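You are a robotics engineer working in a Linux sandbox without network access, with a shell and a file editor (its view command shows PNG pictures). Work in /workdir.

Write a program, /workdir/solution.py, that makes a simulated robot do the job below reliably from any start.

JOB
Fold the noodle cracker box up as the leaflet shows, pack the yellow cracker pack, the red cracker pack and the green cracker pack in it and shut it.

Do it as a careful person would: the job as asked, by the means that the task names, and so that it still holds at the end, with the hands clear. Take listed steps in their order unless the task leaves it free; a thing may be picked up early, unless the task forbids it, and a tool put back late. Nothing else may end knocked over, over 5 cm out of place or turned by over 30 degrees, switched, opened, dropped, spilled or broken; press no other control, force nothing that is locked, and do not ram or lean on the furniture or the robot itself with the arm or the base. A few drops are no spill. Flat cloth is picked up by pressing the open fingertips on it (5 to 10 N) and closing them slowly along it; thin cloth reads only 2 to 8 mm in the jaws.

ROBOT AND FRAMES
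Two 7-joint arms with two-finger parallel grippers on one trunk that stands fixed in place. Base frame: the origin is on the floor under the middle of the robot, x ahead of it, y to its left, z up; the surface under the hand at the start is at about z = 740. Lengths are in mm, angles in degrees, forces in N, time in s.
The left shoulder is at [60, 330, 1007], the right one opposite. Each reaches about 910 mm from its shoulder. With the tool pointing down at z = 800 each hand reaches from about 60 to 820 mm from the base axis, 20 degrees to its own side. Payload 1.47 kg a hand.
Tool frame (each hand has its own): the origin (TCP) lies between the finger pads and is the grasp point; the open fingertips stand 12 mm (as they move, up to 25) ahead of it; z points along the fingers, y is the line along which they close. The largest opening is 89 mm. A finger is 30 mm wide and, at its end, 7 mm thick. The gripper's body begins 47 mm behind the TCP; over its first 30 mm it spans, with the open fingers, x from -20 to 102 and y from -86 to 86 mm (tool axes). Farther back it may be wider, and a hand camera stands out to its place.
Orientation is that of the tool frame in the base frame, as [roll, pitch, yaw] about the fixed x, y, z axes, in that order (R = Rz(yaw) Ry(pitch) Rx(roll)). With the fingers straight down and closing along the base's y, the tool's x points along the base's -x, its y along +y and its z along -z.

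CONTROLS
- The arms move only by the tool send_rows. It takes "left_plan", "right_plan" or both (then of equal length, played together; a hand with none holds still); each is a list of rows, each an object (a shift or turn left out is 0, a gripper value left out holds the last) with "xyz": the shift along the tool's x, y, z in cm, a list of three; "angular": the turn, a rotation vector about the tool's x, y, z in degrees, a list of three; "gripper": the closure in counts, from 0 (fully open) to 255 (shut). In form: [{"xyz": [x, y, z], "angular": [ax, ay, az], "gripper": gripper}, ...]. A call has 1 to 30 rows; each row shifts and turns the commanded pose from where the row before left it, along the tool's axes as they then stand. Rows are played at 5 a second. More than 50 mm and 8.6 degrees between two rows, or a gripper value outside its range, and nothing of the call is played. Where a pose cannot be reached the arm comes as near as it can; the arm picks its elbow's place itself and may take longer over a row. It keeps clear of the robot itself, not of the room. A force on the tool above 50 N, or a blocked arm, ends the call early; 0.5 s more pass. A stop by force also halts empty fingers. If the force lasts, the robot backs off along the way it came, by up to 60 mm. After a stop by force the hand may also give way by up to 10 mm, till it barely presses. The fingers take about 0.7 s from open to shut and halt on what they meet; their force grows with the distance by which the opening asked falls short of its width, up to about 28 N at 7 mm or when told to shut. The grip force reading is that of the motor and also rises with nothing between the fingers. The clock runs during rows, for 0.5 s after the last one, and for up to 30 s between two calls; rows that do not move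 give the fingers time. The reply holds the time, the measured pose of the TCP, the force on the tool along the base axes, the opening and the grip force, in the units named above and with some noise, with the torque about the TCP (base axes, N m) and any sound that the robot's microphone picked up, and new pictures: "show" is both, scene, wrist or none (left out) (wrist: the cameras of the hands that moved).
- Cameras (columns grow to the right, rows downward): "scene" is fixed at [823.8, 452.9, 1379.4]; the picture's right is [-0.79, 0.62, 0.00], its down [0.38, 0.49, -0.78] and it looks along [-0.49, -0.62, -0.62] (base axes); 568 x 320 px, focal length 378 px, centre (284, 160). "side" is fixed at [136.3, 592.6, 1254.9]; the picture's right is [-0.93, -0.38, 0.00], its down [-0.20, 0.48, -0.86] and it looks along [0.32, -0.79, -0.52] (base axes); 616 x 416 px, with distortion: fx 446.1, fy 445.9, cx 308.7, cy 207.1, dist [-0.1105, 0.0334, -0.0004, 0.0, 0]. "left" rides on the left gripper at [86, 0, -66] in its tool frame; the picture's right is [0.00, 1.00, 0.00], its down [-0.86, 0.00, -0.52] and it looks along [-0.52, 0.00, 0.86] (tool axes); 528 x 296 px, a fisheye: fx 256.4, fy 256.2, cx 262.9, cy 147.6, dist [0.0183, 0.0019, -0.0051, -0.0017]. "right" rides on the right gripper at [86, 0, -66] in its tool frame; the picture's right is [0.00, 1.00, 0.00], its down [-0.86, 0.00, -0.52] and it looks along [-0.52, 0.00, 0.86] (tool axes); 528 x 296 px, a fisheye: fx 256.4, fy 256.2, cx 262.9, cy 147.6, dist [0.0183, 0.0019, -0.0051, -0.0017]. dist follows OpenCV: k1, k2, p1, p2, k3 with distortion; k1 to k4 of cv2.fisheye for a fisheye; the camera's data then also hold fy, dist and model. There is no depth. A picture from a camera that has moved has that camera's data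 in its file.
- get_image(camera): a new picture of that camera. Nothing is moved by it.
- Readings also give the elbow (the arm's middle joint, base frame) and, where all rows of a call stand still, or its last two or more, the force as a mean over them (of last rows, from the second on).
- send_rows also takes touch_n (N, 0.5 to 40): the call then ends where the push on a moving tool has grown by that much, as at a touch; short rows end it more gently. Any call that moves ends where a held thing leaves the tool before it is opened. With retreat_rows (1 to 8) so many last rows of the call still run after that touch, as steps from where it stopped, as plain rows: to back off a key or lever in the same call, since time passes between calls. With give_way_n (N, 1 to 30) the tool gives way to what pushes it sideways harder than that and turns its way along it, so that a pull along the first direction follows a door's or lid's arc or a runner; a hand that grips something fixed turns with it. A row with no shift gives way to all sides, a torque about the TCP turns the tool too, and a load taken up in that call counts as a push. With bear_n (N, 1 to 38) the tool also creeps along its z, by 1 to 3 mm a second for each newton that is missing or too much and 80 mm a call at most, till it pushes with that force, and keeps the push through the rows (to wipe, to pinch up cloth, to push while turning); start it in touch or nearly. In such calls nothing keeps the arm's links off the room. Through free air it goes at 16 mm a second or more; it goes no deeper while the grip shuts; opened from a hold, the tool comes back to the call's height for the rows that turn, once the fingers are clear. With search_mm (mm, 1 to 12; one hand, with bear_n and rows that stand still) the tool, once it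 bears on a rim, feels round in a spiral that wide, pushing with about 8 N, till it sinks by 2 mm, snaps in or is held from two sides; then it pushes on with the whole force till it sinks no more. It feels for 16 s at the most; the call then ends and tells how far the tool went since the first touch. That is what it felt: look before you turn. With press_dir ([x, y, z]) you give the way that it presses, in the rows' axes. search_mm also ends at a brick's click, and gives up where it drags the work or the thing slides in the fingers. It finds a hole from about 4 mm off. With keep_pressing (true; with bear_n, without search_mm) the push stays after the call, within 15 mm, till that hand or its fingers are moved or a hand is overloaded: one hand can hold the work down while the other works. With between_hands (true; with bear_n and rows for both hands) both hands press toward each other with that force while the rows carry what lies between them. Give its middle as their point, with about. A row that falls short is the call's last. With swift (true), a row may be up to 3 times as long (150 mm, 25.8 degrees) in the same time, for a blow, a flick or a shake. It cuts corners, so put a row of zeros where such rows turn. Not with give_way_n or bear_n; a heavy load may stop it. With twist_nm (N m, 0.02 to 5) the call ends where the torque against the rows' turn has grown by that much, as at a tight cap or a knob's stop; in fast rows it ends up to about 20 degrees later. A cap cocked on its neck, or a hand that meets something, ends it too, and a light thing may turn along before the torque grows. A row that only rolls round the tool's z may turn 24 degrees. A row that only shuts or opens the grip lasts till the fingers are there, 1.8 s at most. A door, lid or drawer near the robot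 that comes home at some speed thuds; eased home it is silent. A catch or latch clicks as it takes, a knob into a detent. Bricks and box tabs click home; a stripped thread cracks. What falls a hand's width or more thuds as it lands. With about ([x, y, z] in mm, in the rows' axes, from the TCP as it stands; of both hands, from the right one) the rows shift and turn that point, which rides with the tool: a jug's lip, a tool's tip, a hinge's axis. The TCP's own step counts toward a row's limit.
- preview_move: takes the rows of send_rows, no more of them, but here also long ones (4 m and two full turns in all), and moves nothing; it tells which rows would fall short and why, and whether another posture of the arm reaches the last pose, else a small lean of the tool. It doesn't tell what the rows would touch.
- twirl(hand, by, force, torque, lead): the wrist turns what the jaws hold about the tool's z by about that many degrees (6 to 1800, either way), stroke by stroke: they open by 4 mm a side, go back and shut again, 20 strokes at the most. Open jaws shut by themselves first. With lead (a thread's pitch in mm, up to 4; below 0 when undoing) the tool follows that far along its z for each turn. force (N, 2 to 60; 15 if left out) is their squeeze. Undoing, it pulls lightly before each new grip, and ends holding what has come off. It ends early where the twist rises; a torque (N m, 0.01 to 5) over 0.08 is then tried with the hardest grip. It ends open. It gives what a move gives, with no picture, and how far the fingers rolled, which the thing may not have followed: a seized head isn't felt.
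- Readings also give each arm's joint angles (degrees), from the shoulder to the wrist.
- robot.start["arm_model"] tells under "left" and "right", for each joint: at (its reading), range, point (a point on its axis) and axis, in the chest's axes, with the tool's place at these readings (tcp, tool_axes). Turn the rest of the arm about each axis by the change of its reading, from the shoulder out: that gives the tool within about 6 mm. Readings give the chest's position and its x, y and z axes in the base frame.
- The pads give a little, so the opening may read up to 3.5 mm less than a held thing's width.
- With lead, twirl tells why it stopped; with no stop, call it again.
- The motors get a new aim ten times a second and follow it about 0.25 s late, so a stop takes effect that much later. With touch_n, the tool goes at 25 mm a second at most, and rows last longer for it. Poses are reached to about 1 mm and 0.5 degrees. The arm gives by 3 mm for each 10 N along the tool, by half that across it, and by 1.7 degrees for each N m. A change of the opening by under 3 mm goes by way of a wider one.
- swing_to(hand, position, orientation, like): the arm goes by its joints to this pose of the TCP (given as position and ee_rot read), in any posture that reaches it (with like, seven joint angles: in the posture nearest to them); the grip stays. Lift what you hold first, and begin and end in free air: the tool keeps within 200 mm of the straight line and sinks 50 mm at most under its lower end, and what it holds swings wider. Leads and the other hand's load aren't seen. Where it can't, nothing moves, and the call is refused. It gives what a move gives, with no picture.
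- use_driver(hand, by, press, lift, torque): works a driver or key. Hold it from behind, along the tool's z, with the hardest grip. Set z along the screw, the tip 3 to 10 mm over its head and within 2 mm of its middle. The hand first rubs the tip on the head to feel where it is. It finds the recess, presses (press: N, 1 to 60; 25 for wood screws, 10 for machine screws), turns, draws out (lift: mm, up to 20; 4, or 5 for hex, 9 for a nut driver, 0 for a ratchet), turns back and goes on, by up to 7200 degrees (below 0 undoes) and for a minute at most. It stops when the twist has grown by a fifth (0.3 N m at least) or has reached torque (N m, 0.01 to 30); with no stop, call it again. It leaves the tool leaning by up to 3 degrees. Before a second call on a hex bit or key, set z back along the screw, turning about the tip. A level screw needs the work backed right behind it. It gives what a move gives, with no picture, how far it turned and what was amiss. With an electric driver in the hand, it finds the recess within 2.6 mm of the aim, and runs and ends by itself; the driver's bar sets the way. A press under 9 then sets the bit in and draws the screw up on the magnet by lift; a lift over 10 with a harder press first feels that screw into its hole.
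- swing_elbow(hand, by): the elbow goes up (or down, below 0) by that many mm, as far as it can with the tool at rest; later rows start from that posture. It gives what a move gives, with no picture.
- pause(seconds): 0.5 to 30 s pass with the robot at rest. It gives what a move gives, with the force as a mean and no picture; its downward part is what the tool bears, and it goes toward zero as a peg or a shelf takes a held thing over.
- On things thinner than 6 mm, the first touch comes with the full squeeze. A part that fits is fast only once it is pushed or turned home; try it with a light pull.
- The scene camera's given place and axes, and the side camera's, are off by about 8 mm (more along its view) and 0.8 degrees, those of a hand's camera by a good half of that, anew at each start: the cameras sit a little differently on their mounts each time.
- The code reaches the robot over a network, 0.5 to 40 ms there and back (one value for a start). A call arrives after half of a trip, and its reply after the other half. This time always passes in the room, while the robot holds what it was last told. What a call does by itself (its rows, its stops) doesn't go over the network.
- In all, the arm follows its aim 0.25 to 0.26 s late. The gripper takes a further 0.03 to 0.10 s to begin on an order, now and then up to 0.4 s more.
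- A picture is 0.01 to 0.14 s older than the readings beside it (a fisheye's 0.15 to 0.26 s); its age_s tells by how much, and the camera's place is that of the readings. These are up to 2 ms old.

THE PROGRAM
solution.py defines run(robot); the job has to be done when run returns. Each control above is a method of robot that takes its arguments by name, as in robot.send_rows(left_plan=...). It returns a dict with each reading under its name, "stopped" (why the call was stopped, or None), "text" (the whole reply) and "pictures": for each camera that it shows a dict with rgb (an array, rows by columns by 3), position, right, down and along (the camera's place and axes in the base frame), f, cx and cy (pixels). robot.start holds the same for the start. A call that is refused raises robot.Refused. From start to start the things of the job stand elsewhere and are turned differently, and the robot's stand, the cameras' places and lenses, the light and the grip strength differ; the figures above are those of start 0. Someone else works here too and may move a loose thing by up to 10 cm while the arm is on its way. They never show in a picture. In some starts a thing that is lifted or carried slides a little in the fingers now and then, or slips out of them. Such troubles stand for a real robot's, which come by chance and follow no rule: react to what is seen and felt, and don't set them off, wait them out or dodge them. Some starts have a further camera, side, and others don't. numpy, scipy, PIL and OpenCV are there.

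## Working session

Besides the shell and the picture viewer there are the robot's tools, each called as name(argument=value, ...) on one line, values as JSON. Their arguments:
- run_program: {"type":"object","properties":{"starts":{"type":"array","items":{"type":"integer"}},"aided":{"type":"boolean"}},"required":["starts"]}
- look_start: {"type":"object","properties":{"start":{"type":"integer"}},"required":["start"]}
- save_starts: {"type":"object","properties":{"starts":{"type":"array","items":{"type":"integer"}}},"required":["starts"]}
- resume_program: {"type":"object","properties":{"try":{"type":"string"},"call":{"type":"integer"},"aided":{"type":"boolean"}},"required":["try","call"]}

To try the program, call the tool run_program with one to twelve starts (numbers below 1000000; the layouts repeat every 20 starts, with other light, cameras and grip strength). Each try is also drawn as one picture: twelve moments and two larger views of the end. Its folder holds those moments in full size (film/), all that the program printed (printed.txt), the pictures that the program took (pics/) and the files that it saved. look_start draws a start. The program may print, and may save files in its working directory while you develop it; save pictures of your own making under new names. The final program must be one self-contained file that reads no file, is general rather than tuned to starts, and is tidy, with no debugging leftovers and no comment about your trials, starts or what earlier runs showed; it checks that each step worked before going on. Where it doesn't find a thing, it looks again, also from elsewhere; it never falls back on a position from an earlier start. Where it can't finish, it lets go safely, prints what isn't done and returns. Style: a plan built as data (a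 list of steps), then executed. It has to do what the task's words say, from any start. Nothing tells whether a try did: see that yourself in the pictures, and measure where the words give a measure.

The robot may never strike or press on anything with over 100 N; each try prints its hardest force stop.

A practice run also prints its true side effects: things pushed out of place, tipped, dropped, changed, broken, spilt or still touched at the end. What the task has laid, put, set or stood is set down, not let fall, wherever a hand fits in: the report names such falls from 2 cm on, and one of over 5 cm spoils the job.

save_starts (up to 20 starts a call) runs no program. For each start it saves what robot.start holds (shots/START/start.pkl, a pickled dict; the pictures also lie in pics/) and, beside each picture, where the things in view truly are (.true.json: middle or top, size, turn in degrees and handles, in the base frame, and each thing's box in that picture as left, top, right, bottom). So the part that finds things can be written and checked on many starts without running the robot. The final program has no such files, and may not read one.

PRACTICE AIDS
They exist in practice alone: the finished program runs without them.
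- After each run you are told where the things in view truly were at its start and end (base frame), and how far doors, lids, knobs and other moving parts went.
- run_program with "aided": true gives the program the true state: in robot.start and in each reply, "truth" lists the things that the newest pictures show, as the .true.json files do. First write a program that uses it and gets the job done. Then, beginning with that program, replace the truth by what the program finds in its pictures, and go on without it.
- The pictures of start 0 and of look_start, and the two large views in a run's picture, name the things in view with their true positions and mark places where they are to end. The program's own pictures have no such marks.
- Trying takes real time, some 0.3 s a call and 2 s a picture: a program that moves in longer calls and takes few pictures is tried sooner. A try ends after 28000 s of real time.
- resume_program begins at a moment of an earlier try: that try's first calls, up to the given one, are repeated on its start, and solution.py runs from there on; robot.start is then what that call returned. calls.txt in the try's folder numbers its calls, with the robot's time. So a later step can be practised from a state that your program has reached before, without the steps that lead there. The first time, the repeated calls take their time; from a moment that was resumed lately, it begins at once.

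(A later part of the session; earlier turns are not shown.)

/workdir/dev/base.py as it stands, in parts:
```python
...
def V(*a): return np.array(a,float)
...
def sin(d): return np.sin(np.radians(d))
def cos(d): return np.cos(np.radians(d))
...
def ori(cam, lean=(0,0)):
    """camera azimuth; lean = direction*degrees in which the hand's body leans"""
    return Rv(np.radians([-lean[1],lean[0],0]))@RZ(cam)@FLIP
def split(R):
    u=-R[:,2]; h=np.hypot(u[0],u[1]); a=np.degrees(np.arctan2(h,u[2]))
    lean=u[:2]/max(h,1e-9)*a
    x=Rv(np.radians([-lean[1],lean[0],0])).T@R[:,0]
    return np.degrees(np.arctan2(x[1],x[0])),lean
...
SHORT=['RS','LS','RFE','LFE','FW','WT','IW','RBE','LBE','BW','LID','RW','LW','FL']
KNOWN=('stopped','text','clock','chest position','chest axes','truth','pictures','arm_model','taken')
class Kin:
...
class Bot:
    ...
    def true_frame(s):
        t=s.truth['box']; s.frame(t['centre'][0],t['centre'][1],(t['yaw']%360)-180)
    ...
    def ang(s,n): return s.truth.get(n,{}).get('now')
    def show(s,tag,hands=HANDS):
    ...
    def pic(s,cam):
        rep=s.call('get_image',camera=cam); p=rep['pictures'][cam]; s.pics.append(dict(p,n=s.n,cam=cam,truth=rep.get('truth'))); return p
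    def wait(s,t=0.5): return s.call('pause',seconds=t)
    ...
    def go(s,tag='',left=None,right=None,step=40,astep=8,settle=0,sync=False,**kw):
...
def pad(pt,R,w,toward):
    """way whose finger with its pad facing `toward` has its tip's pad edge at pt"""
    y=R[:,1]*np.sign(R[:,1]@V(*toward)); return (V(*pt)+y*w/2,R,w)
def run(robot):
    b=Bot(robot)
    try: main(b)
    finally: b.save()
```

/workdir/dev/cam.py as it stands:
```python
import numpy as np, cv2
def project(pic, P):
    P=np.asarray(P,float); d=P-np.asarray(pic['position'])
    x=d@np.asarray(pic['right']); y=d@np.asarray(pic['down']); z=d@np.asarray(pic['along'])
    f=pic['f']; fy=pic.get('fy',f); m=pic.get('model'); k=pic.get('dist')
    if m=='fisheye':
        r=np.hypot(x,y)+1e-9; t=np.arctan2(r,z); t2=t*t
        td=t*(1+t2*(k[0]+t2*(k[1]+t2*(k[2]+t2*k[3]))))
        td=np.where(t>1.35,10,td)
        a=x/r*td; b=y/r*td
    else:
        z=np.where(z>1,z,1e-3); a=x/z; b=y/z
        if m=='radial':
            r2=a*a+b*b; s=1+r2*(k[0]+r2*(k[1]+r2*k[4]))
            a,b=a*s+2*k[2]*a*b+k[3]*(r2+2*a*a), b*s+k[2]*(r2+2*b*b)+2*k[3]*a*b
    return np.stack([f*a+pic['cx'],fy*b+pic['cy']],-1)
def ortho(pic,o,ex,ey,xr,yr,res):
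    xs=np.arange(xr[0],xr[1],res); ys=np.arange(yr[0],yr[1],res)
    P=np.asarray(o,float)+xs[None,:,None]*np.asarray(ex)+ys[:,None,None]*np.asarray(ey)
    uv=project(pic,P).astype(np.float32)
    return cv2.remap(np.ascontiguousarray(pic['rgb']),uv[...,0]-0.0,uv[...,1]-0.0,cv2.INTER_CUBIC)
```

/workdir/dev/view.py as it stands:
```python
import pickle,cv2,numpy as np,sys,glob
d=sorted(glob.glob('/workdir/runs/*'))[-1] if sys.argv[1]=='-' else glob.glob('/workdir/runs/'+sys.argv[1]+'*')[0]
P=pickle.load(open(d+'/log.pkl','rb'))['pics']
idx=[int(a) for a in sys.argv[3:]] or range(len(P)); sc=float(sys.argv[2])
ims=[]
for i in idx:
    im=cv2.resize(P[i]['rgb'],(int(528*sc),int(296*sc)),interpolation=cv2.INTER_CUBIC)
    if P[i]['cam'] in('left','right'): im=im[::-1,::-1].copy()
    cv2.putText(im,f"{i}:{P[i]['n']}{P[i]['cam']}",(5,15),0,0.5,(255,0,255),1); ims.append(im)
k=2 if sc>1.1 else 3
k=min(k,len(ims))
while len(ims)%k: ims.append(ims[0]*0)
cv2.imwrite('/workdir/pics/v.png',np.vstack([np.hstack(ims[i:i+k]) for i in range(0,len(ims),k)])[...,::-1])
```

View /workdir/pics/leaf1.png

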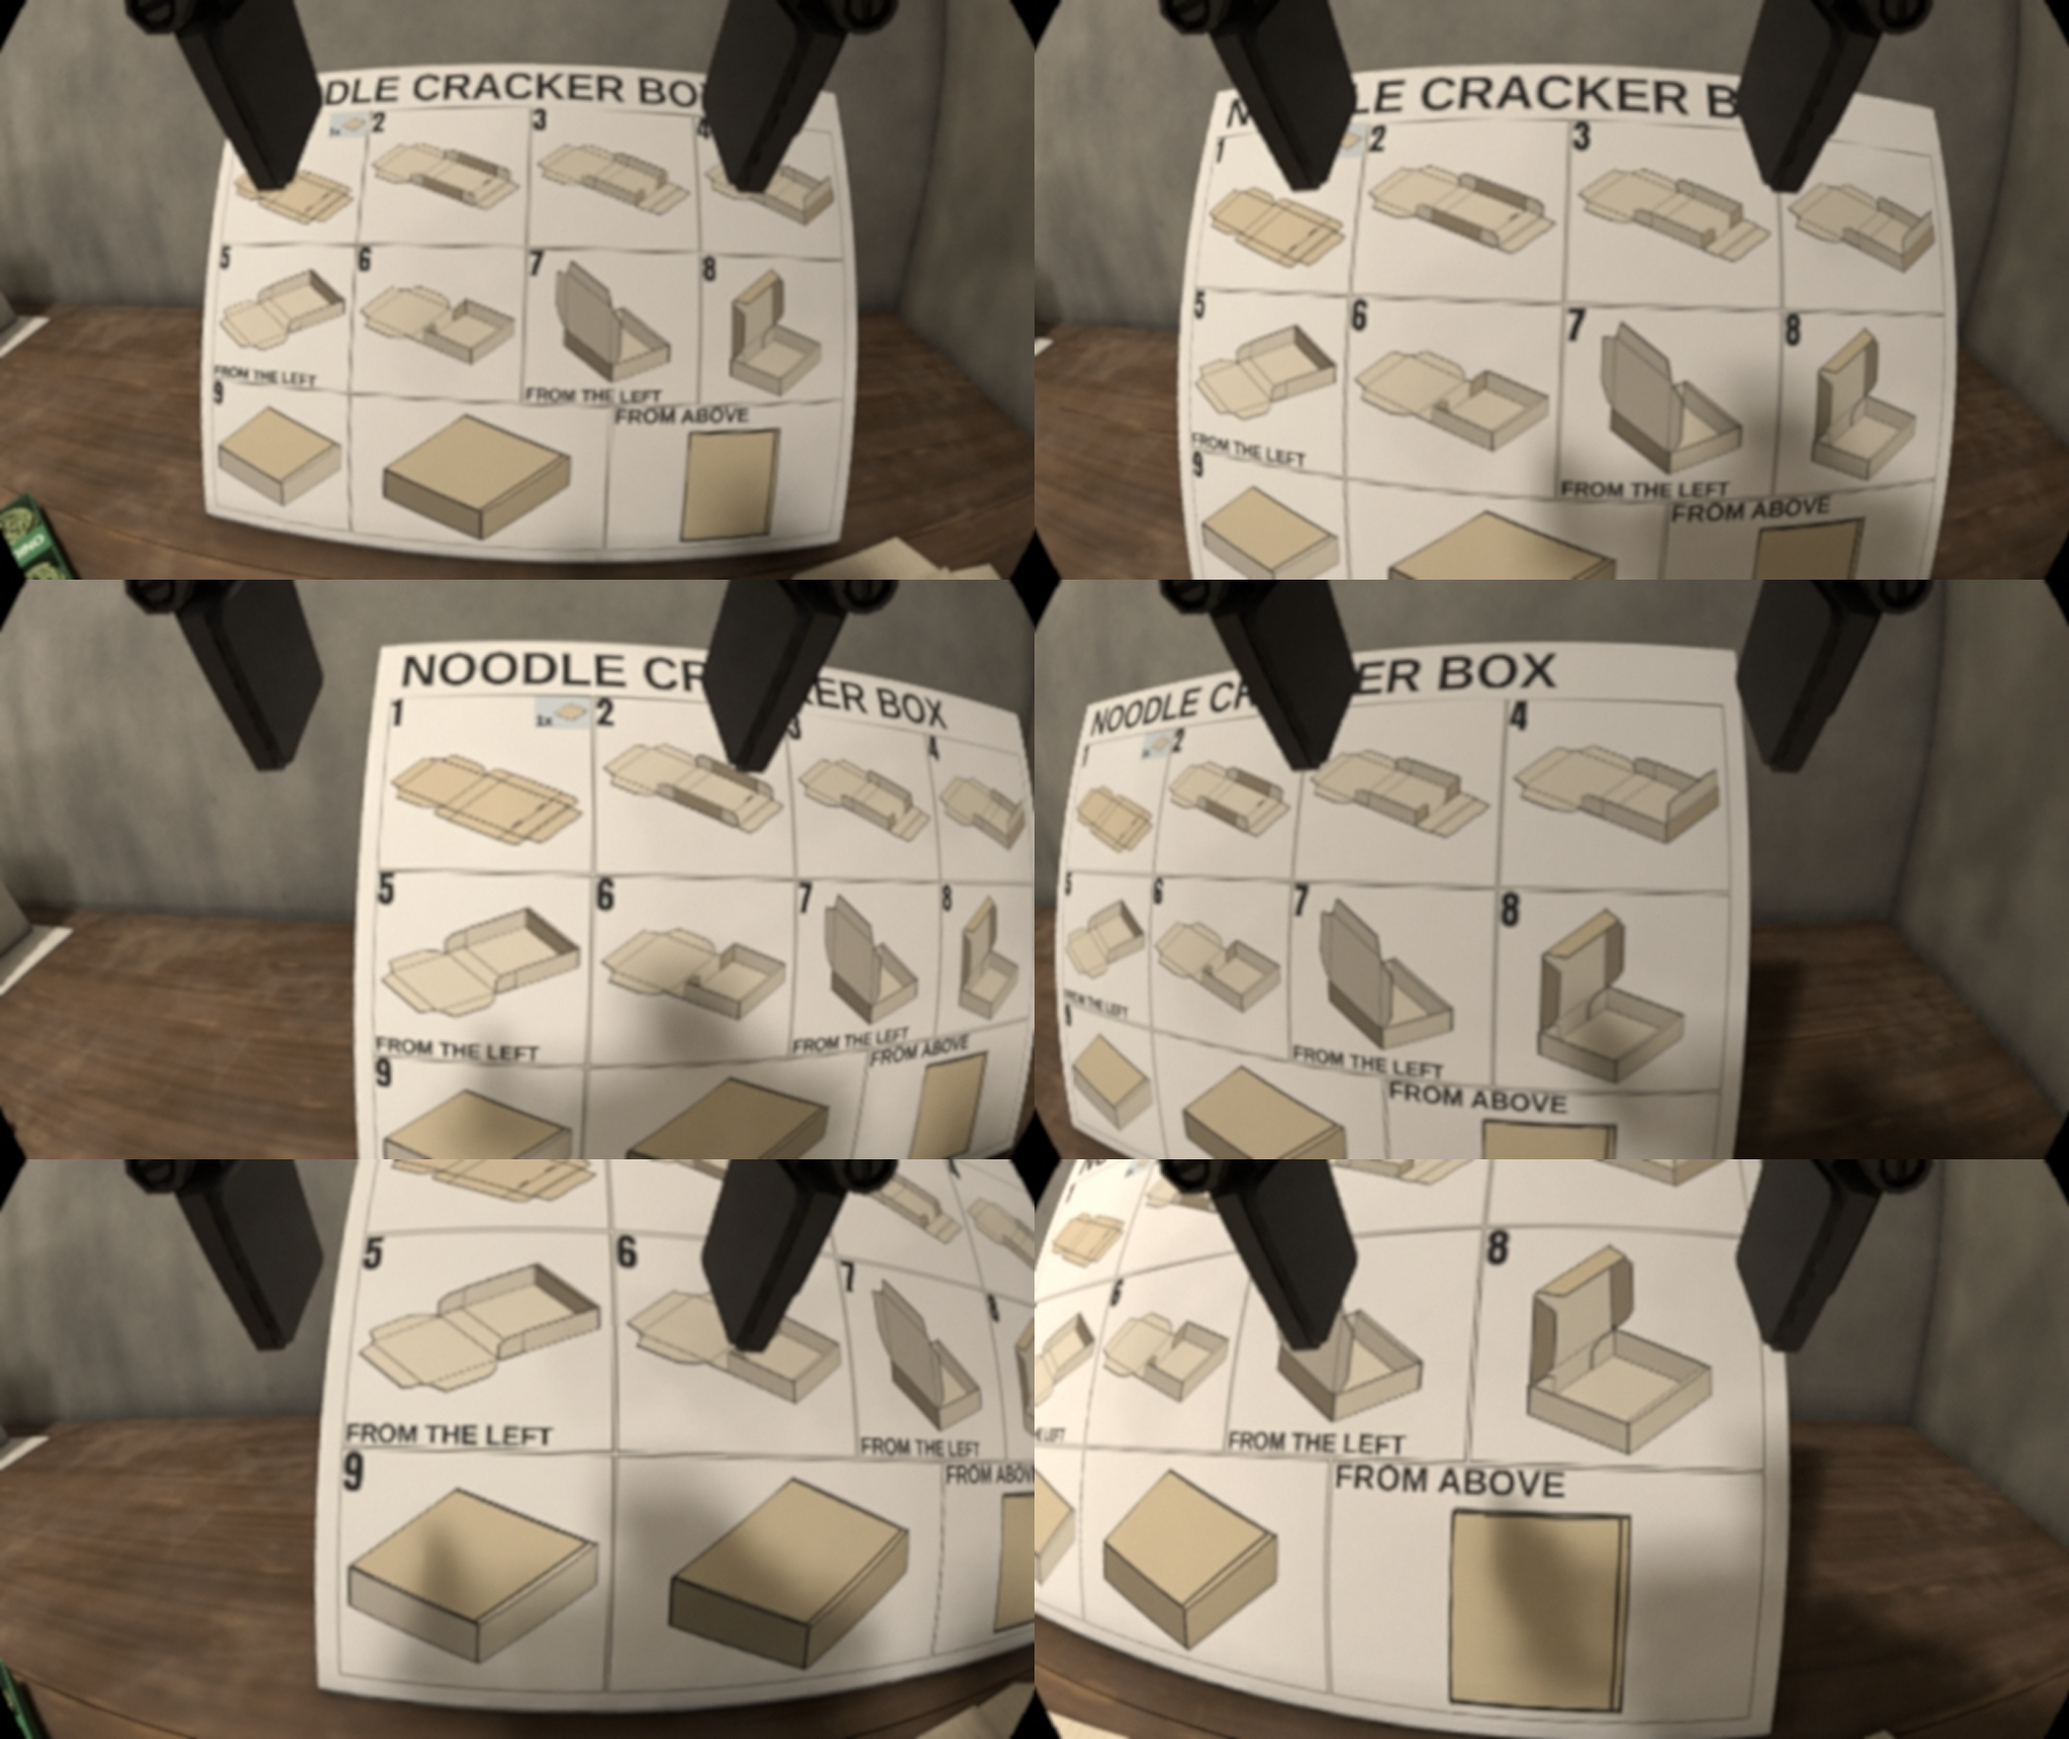

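View /workdir/pics/o1.png

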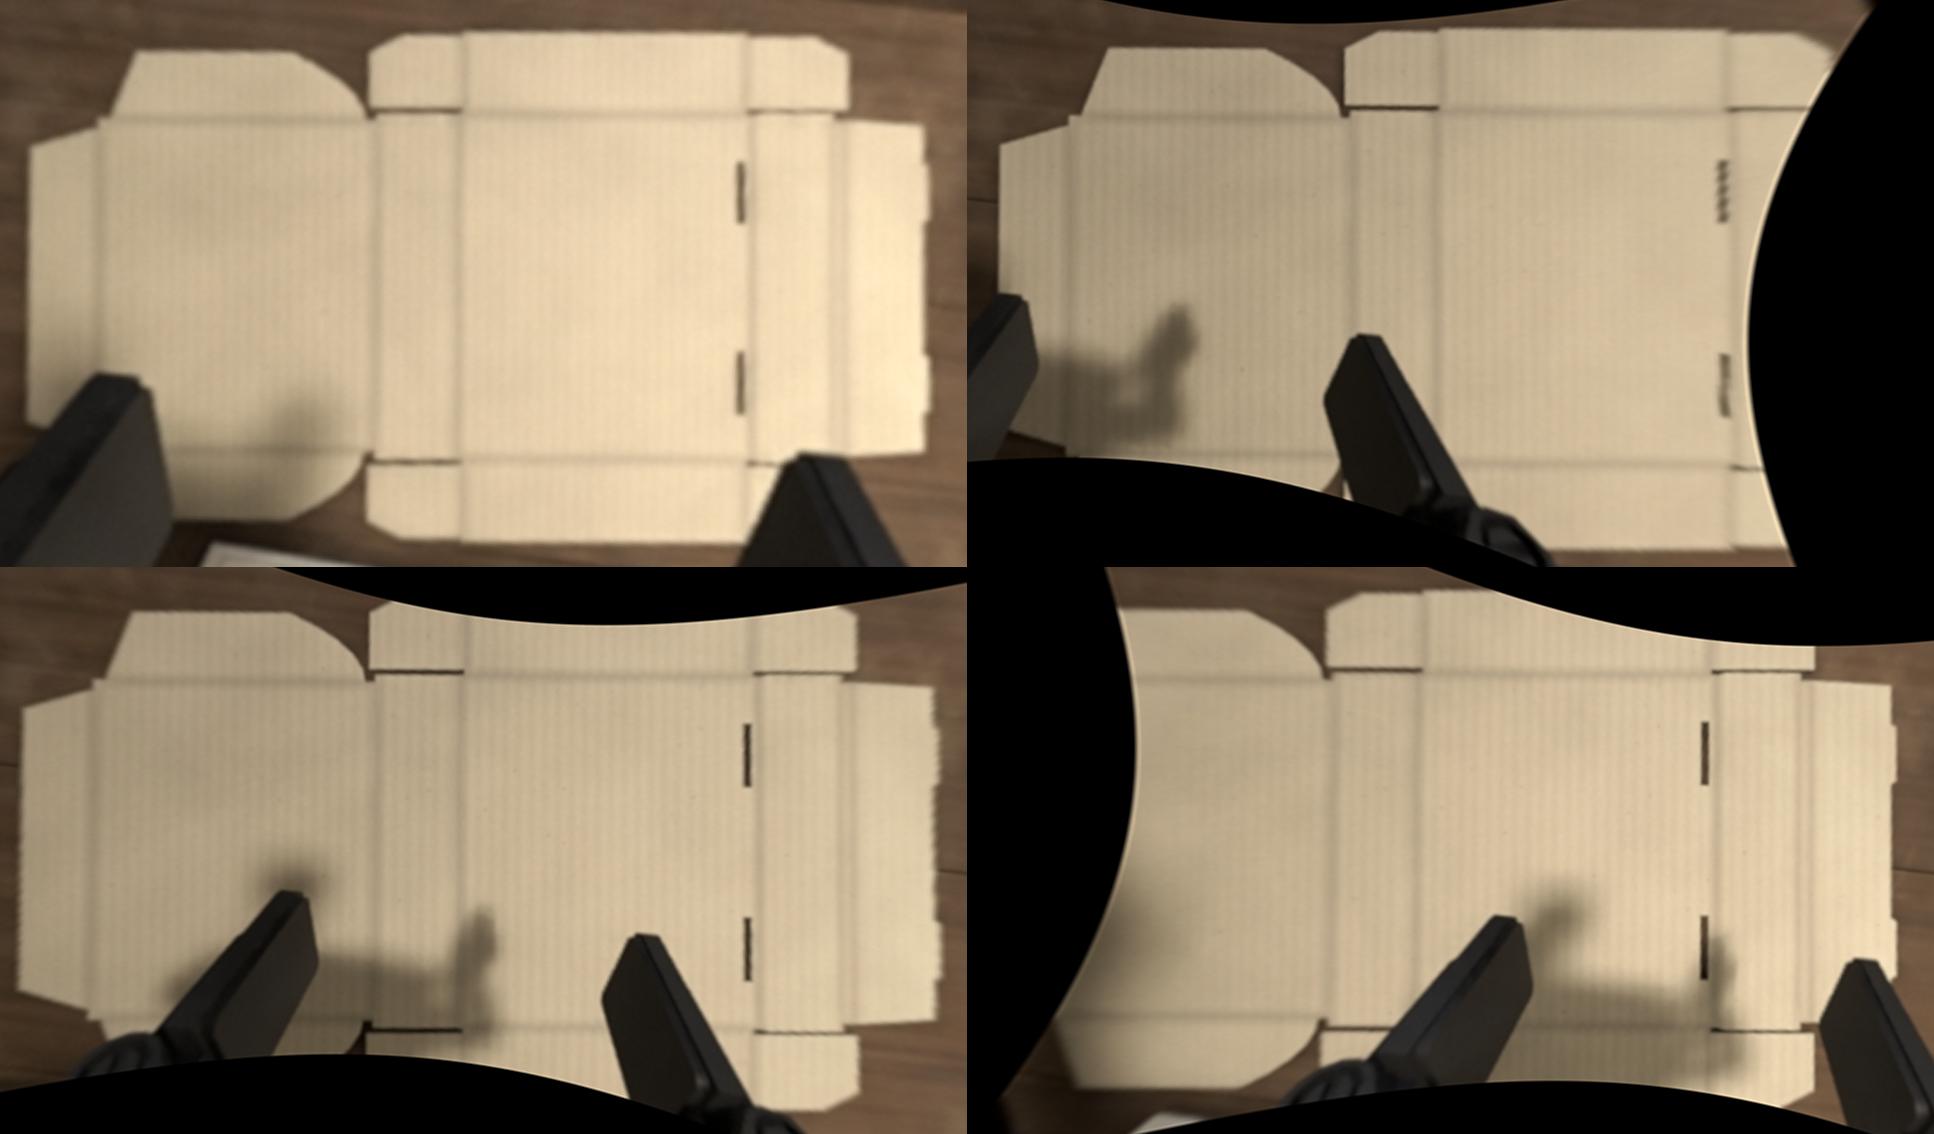

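View /workdir/runs/014_start2/film.png

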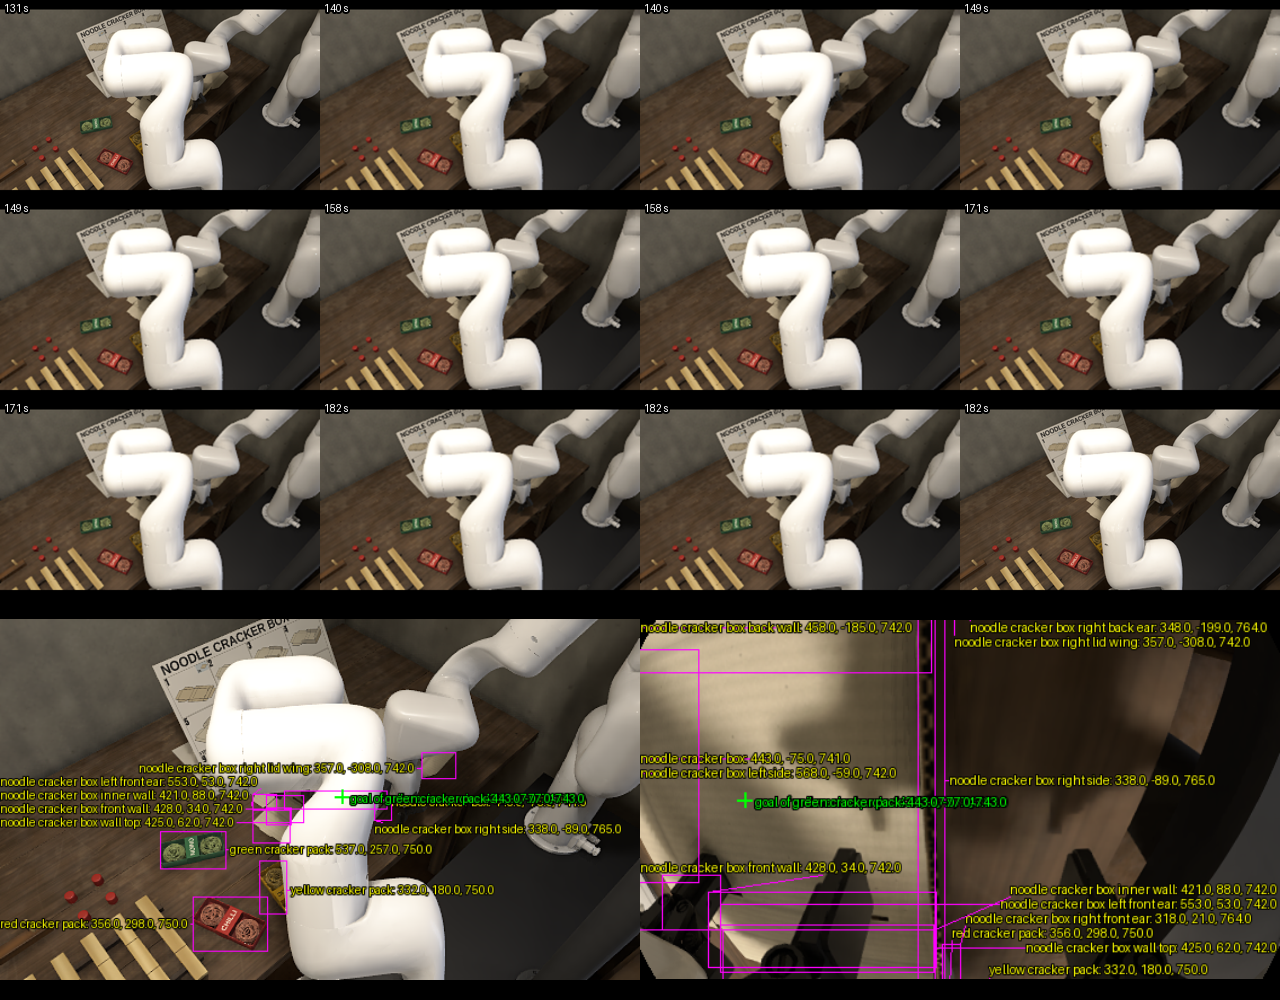

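```bash
cd /workdir && cat > dev/e5.py <<'EOF'
def main(b):
    b.true_frame()
    R=ori(-90,(-3,0)); W=70
    P=lambda x,z:[pad((x,10,z),R,W,(1,0,0))]
    a=b.ang('right side'); r=47
    ways=P(-106-r*cos(a),r*sin(a)-8)
    for t in range(int(a),56,8): ways+=P(-102-r*cos(t),r*sin(t)-8)
    ways+=P(-100.5,32)
    b.go('push90',right=ways,step=8,settle=2)
    for t in (2,10,10): b.wait(t); b.show('held',('right',))
    b.go('off',right=P(-105,35)+P(-155,30),step=20)
    th=138
    b.go('push',right=P(-100,32)+P(-101.5-40*cos(th),1.5+40*sin(th)+1.5),step=8,settle=2)
    for t in (2,8): b.wait(t); b.show('held',('right',))
    b.go('off',right=P(-105,35)+P(-155,30),step=20)
    b.go('up',right=P(-155,90)+[((-130,-90,130),ori(0),60)],step=30)
    b.pic('right'); b.true_frame(); b.show('pic')
    a=b.ang('right side')
    u=V(-cos(a),0,sin(a)); n=V(sin(a),0,cos(a)); p=V(0,-1,0); o=V(-101.5,-83,1.5)
    def way(psi,W,h=22,gap=0):
        d=p*cos(psi)+n*sin(psi)
        A=o-25*p-n*(2+gap+15*cos(psi))+u*h
        return (A+d*W/2,ori(psi,(a-90,0)),W)
    b.go('down',right=[way(0,60,70,4),way(0,60,22,4)],step=25)
    for psi,W in ((20,60),(45,56),(70,44),(90,30),(90,20)):
        b.go(f'ear{psi}',right=[way(psi,W)],step=8,settle=1)
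    b.pic('right')
    b.go('open',right=[way(90,30,22,3),way(90,30,60,3)],step=15,settle=1)
    b.pic('right')
    b.go('down',right=[way(0,60,70,4),way(0,60,22,4)],step=25)
    b.go('ear',right=[way(psi,W) for psi,W in ((20,60),(45,56),(70,44),(90,30),(90,8))],step=8,settle=3)
    b.go('open',right=[way(90,30,22,3),way(90,30,60,3)],step=15,settle=1)
    b.pic('right')
EOF
cat dev/base.py dev/e5.py > solution.py; python3 -c "
import os
for g in ('egl','osmesa'):
    import subprocess
    r=subprocess.run(['python3','-c','import mujoco;m=mujoco.MjModel.from_xml_string(\"<mujoco/>\");r=mujoco.Renderer(m);print(mujoco.__version__)'],env=dict(os.environ,MUJOCO_GL=g),capture_output=True,text=True); print(g,r.stdout,r.stderr[-200:])
import mujoco; print(mujoco.__version__)
"; which gcc g++ cc; pip list 2>/dev/null | head -60
```

```text
egl  ine 87, in <module>
    raw_eglQueryString = _p.PLATFORM.EGL.eglQueryString
                         ^^^^^^^^^^^^^^^^^^^^^^^^^^^^^^
AttributeError: 'NoneType' object has no attribute 'eglQueryString'

osmesa  line 4, in <module>
    _error_checker = _ErrorChecker( _p, _p.GL.glGetError )
                                        ^^^^^^^^^^^^^^^^
AttributeError: 'NoneType' object has no attribute 'glGetError'

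3.10.0which: no gcc in (/usr/local/sbin:/usr/local/bin:/usr/sbin:/usr/bin:/sbin:/bin)
which: no g++ in (/usr/local/sbin:/usr/local/bin:/usr/sbin:/usr/bin:/sbin:/bin)
which: no cc in (/usr/local/sbin:/usr/local/bin:/usr/sbin:/usr/bin:/sbin:/bin)
```

resume_program(try="012_start2", call=79, aided=true)

```text
start 2: the program ran to its end; ended at 199 s after 24 calls; force stops 0; side effects: gift box is still touched; picture: runs/015_start2/film.png
truly, at the start (base frame, mm): noodle cracker box middle [431.0, -72.0, 741.0], turned -174.0 degrees; yellow cracker pack middle [332.0, 180.0, 750.0], turned -6.0 degrees; noodle cracker box inside top [431.0, -73.0, 743.0], turned -174.0 degrees; red cracker pack middle [356.0, 298.0, 750.0], turned -158.0 degrees; green cracker pack middle [537.0, 257.0, 750.0], turned 62.0 degrees; noodle cracker box back wall middle [443.0, -182.0, 741.0], turned to -0.0 degrees (shut 90.0, open 0.0); noodle cracker box left side middle [556.0, -58.0, 741.0], turned to 0.0 degrees (shut 90.0, open 0.0); noodle cracker box left back ear middle [567.0, -168.0, 741.0], turned to 0.0 degrees (shut 90.0, open 0.0); noodle cracker box right side middle [306.0, -85.0, 741.0], turned to 0.0 degrees (shut 90.0, open 0.0); noodle cracker box right back ear middle [318.0, -195.0, 741.0], turned to 0.0 degrees (shut 90.0, open 0.0); noodle cracker box front wall middle [419.0, 38.0, 741.0], turned to -0.0 degrees (shut 90.0, open 0.0); bamboo slat middle [405.0, 392.0, 756.0], turned 0.0 degrees; noodle cracker box lid middle [454.0, -287.0, 741.0], turned to 0.0 degrees (shut 90.0, open 0.0); bamboo slat middle [405.0, 446.0, 756.0], turned 0.0 degrees; noodle cracker box wall top middle [416.0, 66.0, 741.0], turned to -0.0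 degrees (shut 90.0, open 0.0); box leaflet middle [712.0, -77.0, 873.0], turned -93.0 degrees
truly, at the end (base frame, mm): noodle cracker box middle [441.0, -76.0, 741.0], turned -173.0 degrees; yellow cracker pack middle [332.0, 180.0, 750.0], turned -6.0 degrees; noodle cracker box inside top [441.0, -78.0, 743.0], turned -173.0 degrees; red cracker pack middle [356.0, 298.0, 750.0], turned -158.0 degrees; green cracker pack middle [537.0, 257.0, 750.0], turned 62.0 degrees; noodle cracker box right back ear middle [371.0, -168.0, 772.0], turned to 91.1 degrees (shut 90.0, open 0.0); noodle cracker box front wall middle [427.0, 34.0, 742.0], turned to 0.1 degrees (shut 90.0, open 0.0); noodle cracker box right side middle [334.0, -90.0, 765.0], turned to 74.8 degrees (shut 90.0, open 0.0); noodle cracker box left front ear middle [551.0, 52.0, 742.0], turned to 0.1 degrees (shut 90.0, open 0.0); noodle cracker box wall top middle [423.0, 61.0, 742.0], turned to -0.0 degrees (shut 90.0, open 0.0); noodle cracker box left side middle [566.0, -60.0, 742.0], turned to 0.1 degrees (shut 90.0, open 0.0); noodle cracker box inner wall middle [420.0, 88.0, 742.0], turned to -0.0 degrees (shut 90.0, open 0.0); noodle cracker box back wall middle [455.0, -186.0, 742.0], turned to 0.0 degrees (shut 90.0, open 0.0); noodle cracker box right front ear middle [320.0, 22.0, 765.0], turned to 0.1 degrees (shut 90.0, open 0.0); noodle cracker box right lid wing middle [355.0, -308.0, 742.0], turned to -0.0 degrees (shut 90.0, open 0.0); noodle cracker box left back ear middle [580.0, -169.0, 742.0], turned to 0.0 degrees (shut 90.0, open 0.0)
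truly, parts that move: noodle cracker box back wall turns from 90 (shut) to 0 (open) degrees: -0 at the start, -0 to -0 on the way, 0 at the end; noodle cracker box left side turns from 90 (shut) to 0 (open) degrees: 0 at the start, 0 to 0.1 on the way, 0.1 at the end; noodle cracker box left back ear turns from 90 (shut) to 0 (open) degrees: 0 at the start, 0 to 0 on the way, 0 at the end; noodle cracker box right side turns from 90 (shut) to 0 (open) degrees: 0 at the start, 0 to 132 on the way, 74.8 at the end; noodle cracker box right back ear turns from 90 (shut) to 0 (open) degrees: 0 at the start, 0 to 172 on the way, 91.1 at the end; noodle cracker box front wall turns from 90 (shut) to 0 (open) degrees: -0 at the start, -0 to 0.1 on the way, 0.1 at the end; noodle cracker box lid turns from 90 (shut) to 0 (open) degrees: 0 at the start, 0 to 0 on the way, -0 at the end; noodle cracker box wall top turns from 90 (shut) to 0 (open) degrees: -0 at the start, -0 to -0 on the way, -0 at the end
```

```bash
cd /workdir; cat runs/015_start2/log.txt; python3 dev/view.py - 1.3
```

```text
  1 push90     R[-67.6  10.1  36. ] F[-4.6  0.5  2.6] w71 box[0. 0. 1.]-0/0 RS=90
  2 held       R[-67.3  10.1  35.9] F[-4.7  0.2  2.1] w71 box[0. 0. 1.]-0/0 RS=91
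  3 held       R[-67.1   9.9  35.9] F[-4.1  0.1  1.9] w71 box[0. 0. 1.]-0/0 RS=91
  4 held       R[-67.1   9.9  35.9] F[-3.9  0.   1.9] w71 box[0. 0. 1.]-0/0 RS=91
  5 off        R[-118.    11.4   33.4] F[0.2 0.3 0.2] w70 box[0. 0. 1.]-0/0 RS=53
  6 push       R[-42.1  10.1  32.1] F[-11.1   0.4   1.6] w70 box[0. 0. 1.]-0/0 RS=132
  7 held       R[-41.9  10.1  32. ] F[-10.8   0.6   1.5] w70 box[0. 0. 1.]-0/0 RS=132
  8 held       R[-41.7   9.9  32. ] F[-10.3   0.4   1.2] w70 box[0. 0. 1.]-0/0 RS=132
  9 off        R[-120.1    9.5   34.5] F[-0.2 -0.3  0. ] w70 box[0. 0. 1.]-0/0 RS=78
 10 up         R[-130.1  -89.6  132.4] F[-0.5 -0.7 -0.1] w60 box[0. 0. 1.]-0/0 RS=78
 11 pic        L[49.8 58.2  2.5] F[ 4.8  1.5 24.3] w0 R[-130.1  -89.6  132.4] F[-0.5 -0.7 -0.1] w60 box[0. 0. 1.]-0/0 RS=78
 12 down       R[-125.7  -87.4   21.6] F[-0.  -0.3 -0.1] w60 box[0. 0. 1.]-0/0 RS=78
 13 ear20      R[-111.3  -87.2   24.3] F[-0.5 -0.4 -0.8] w60 box[0. 0. 1.]-0/0 RS=80 RBE=36
 14 ear45      R[-98.3 -77.7  27.8] F[-0.7 -0.8  0. ] w57 box[0. 0. 1.]-0/0 RS=81 RBE=87
 15 ear70      R[-91.9 -64.9  29. ] F[ 0.1 -0.4  1. ] w45 box[0. 0. 1.]-0/0 RS=79 RBE=124
 16 ear90      R[-92.4 -58.   28.3] F[ 0.4 -0.5  0.1] w30 box[0. 0. 1.]-0/0 RS=79 RBE=146
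 17 ear90      R[-97.4 -58.1  27.7] F[-0.5 -0.5 -0.5] w20 box[0. 0. 1.]-0/0 RS=79 RBE=157
 19 open       R[-103.9  -57.4   64.4] F[-0.1  0.1  0.9] w30 box[0. 0. 1.]-0/0 RS=76 RBE=82
 21 down       R[-126.4  -87.5   21.5] F[-0.5  0.1  0.3] w60 box[0. 0. 1.]-0/0 RS=76 RBE=82
 22 ear        R[-103.2  -58.1   26. ] F[-0.9  0.2  0.1] w9 box[0. 0. 1.]-0/0 RS=78 RBE=172
 23 open       R[-103.9  -57.    65.7] F[-0.3 -0.7 -0.1] w30 box[0. 0. 1.]-0/0 RS=75 RBE=91
```

View /workdir/pics/v.png

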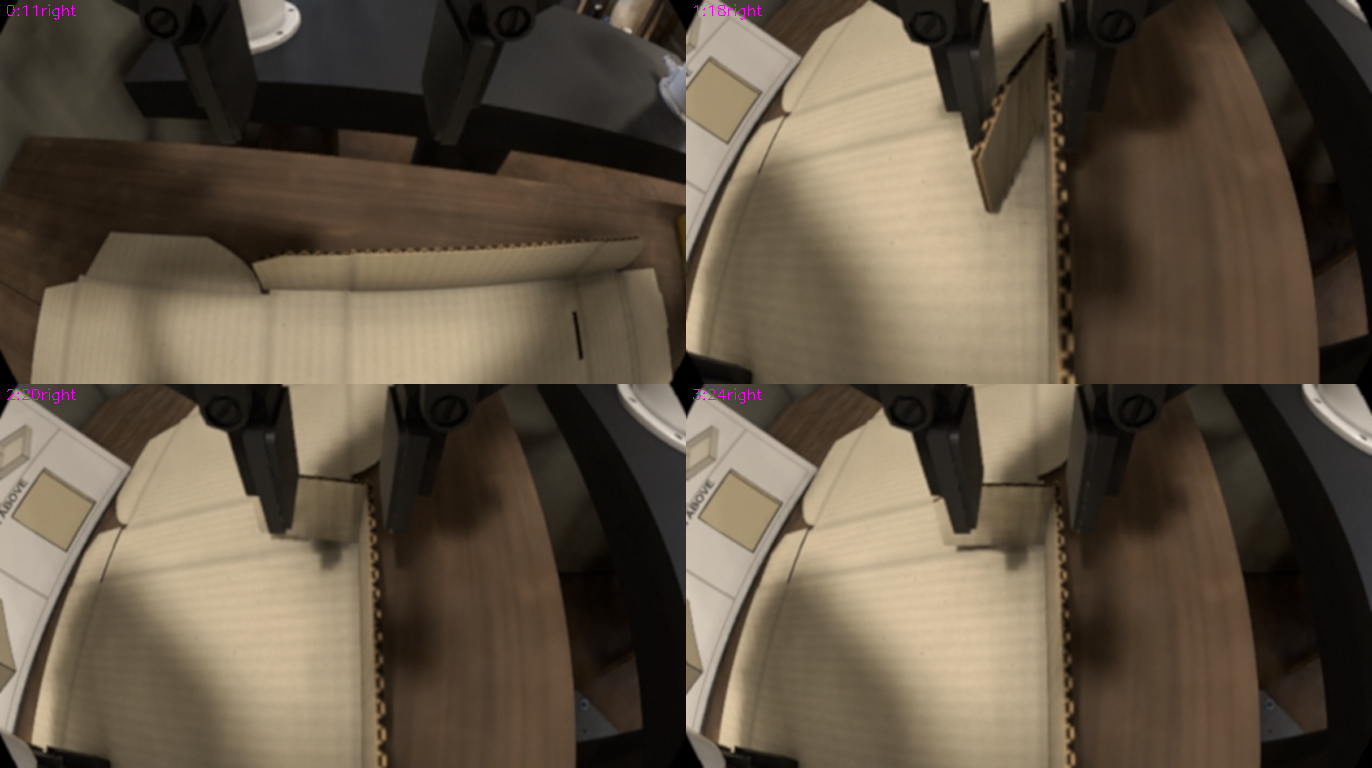

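```bash
cd /workdir
cat > dev/maps.py <<'EOF'
import json,glob,numpy as np,cv2,pickle
OUT=np.array([(101.5,-86.5),(103,-137),(140,-137),(148,-118),(150,-83),(150,83),(148,125),(136,142),(101,142),(99,188),(-99,188),(-101,142),(-136,142),(-148,125),(-150,83),(-150,-83),(-148,-118),(-140,-137),(-97,-137),(-137,-178),(-137,-275),(-97,-290),(-92,-298),(-80,-339),(80,-339),(92,-298),(97,-290),(137,-275),(137,-178),(97,-137)])
def things(n):
    T={}
    for f in glob.glob(f'/workdir/shots/{n}/pics/*.true.json'):
        for t in json.load(open(f))['things']:
            if 'size' in t and 'centre' in t: T[(t['name'],tuple(t['centre']))]=t
    return list(T.values())
def R(a): a=np.radians(a); return np.array([[np.cos(a),-np.sin(a)],[np.sin(a),np.cos(a)]])
if __name__=='__main__':
    ims=[]
    for n in range(20):
        im=np.full((300,420,3),255,np.uint8); s=0.33
        px=lambda P:np.int32(np.c_[200-np.array(P)[:,1]*s,290-(np.array(P)[:,0]-50)*s])
        for x in range(200,900,100): cv2.polylines(im,[px([(x,-700),(x,700)])],0,(225,225,225))
        for y in range(-600,700,100): cv2.polylines(im,[px([(100,y),(900,y)])],0,(225,225,225) if y else (150,150,150))
        txt=str(n)
        for t in things(n):
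            c=np.array(t['centre'][:2]); h=np.array(t['size'][:2])/2
            if t['name']=='noodle cracker box':
                a=t['yaw']%360-180; cv2.polylines(im,[px(OUT@R(a).T+c)],1,(30,90,160),1); txt+=f' {c[0]:.0f},{c[1]:.0f},{a:.0f}'
            col={'yellow':(0,200,230),'red':(0,0,220),'green':(0,160,0)}.get(t['name'].split()[0],(90,90,90)) if 'pack' in t['name'] else (90,90,90)
            cv2.polylines(im,[px((np.array([(1,1),(1,-1),(-1,-1),(-1,1)])*h)@R(t['yaw']).T+c)],1,col,2 if 'pack' in t['name'] else 1)
        cv2.putText(im,txt,(3,295),0,0.5,(0,0,0),1); cv2.rectangle(im,(0,0),(419,299),(0,0,0)); ims.append(im)
    cv2.imwrite('/workdir/pics/maps.png',np.vstack([np.hstack(ims[i:i+4]) for i in range(0,20,4)]))
EOF
python3 dev/maps.py
```

```text
(no output)
```

View /workdir/pics/maps.png

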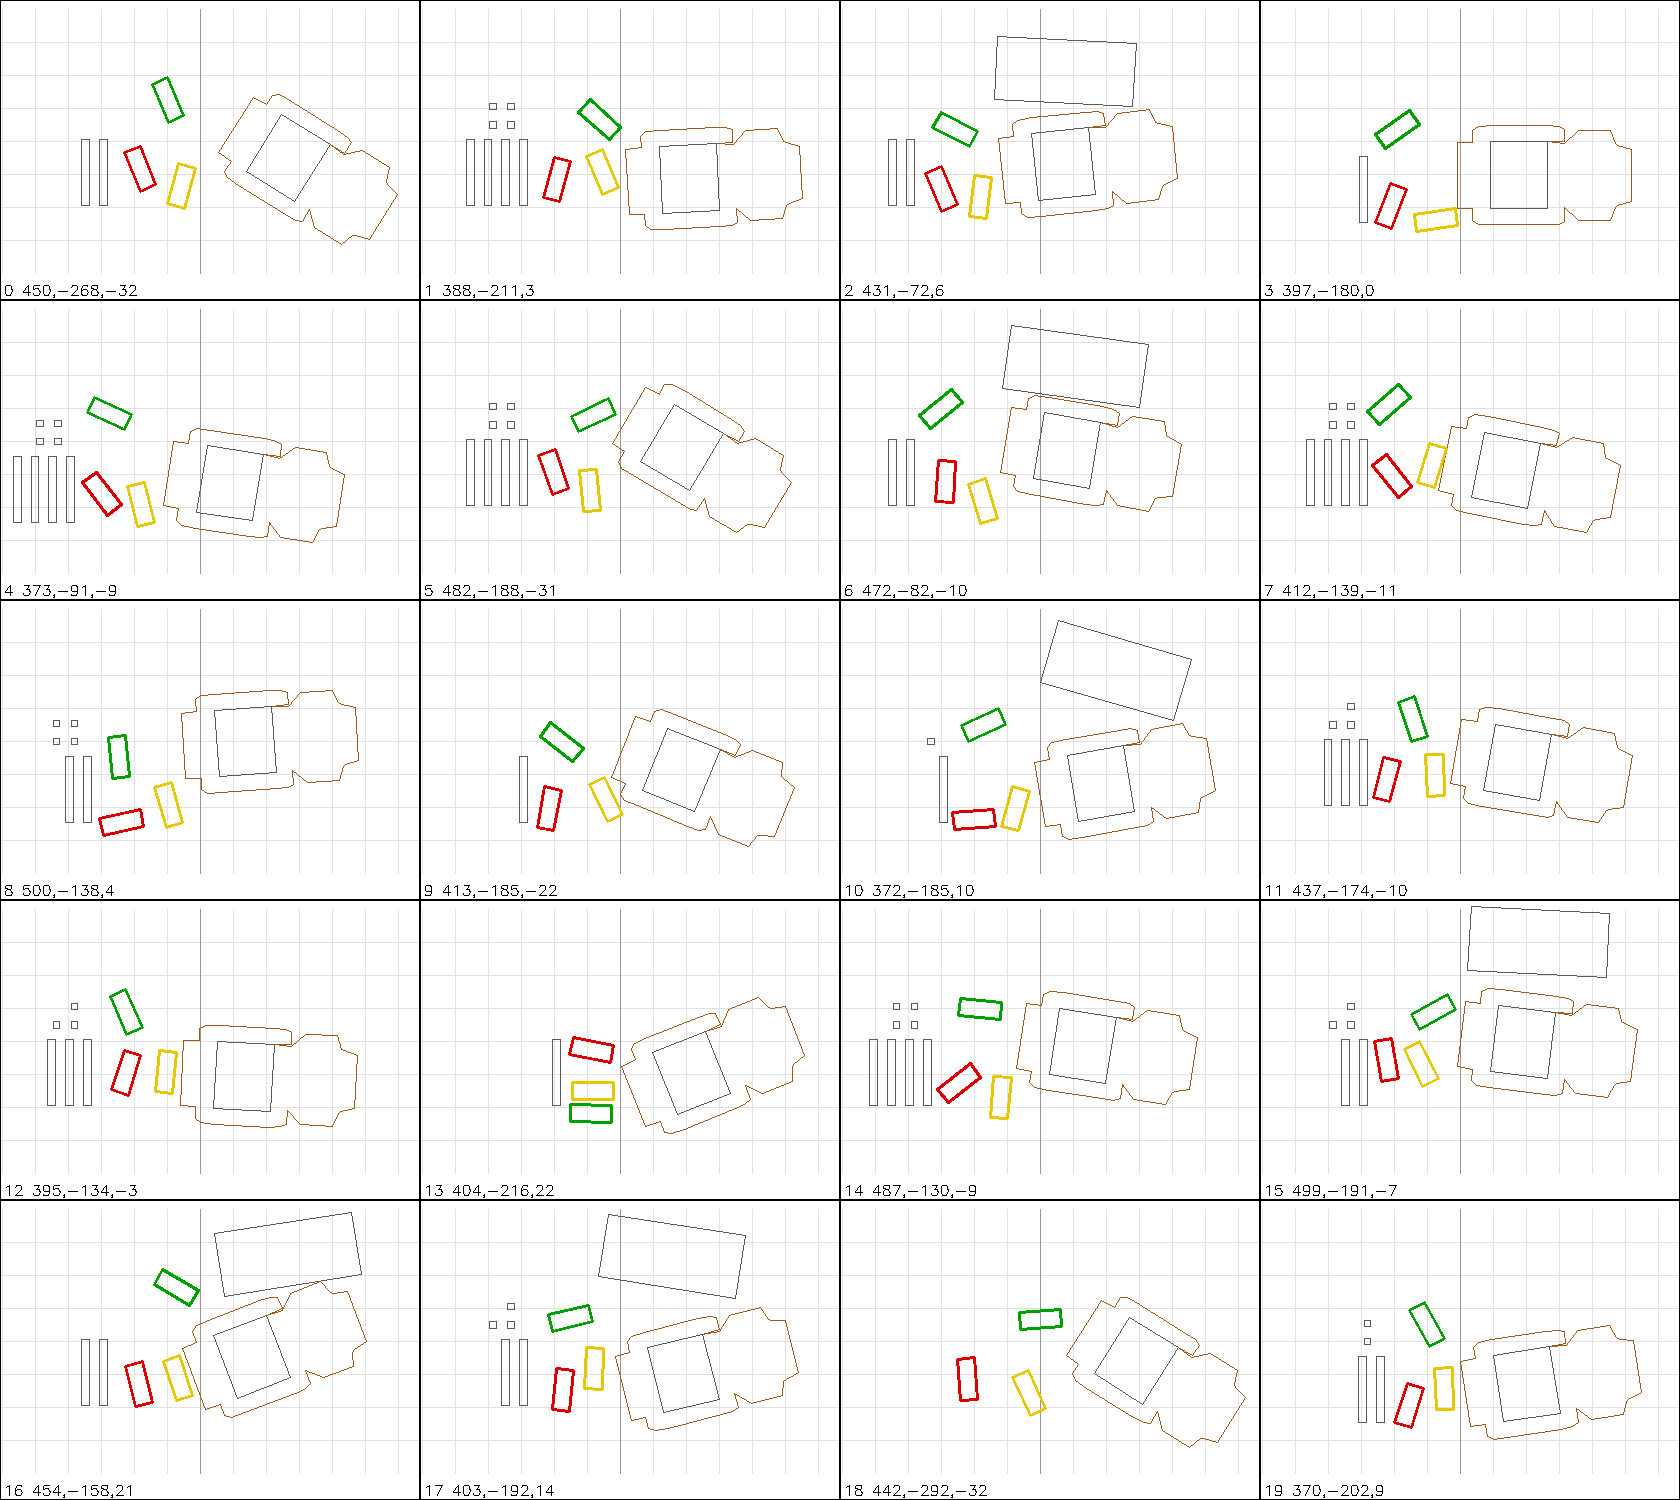

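```bash
cd /workdir && cat > dev/maps2.py <<'EOF'
import pickle,sys,numpy as np,cv2
sys.path.insert(0,'/workdir/dev')
from cam import *
ims=[]
for n in (0,1,3,4,7,9,12,13,18,19,11,10):
    st=pickle.load(open(f'/workdir/shots/{n}/start.pkl','rb'))
    row=[]
    for c in ('scene','right'):
        im=ortho(st['pictures'][c],(0,0,740),(0,-1,0),(-1,0,0),(-200,700),(-800,-100),3.0)
        for x in (200,550,600): cv2.line(im,(0,int((800-x)/3)),(300,int((800-x)/3)),(0,255,255),1)
        cv2.putText(im,str(n),(3,15),0,0.5,(255,0,255),1); row.append(im)
    ims.append(np.hstack(row))
cv2.imwrite('/workdir/pics/maps.png',np.vstack([np.hstack(ims[i:i+3]) for i in range(0,12,3)])[...,::-1])
print(st['arm_model']['right']['range'])
EOF
python3 dev/maps2.py
```

```text
[[-175.0, 175.0], [-116.0, 118.0], [-175.0, 175.0], [-3.0, 181.0], [-175.0, 175.0], [-95.0, 178.0], [-175.0, 175.0]]
```

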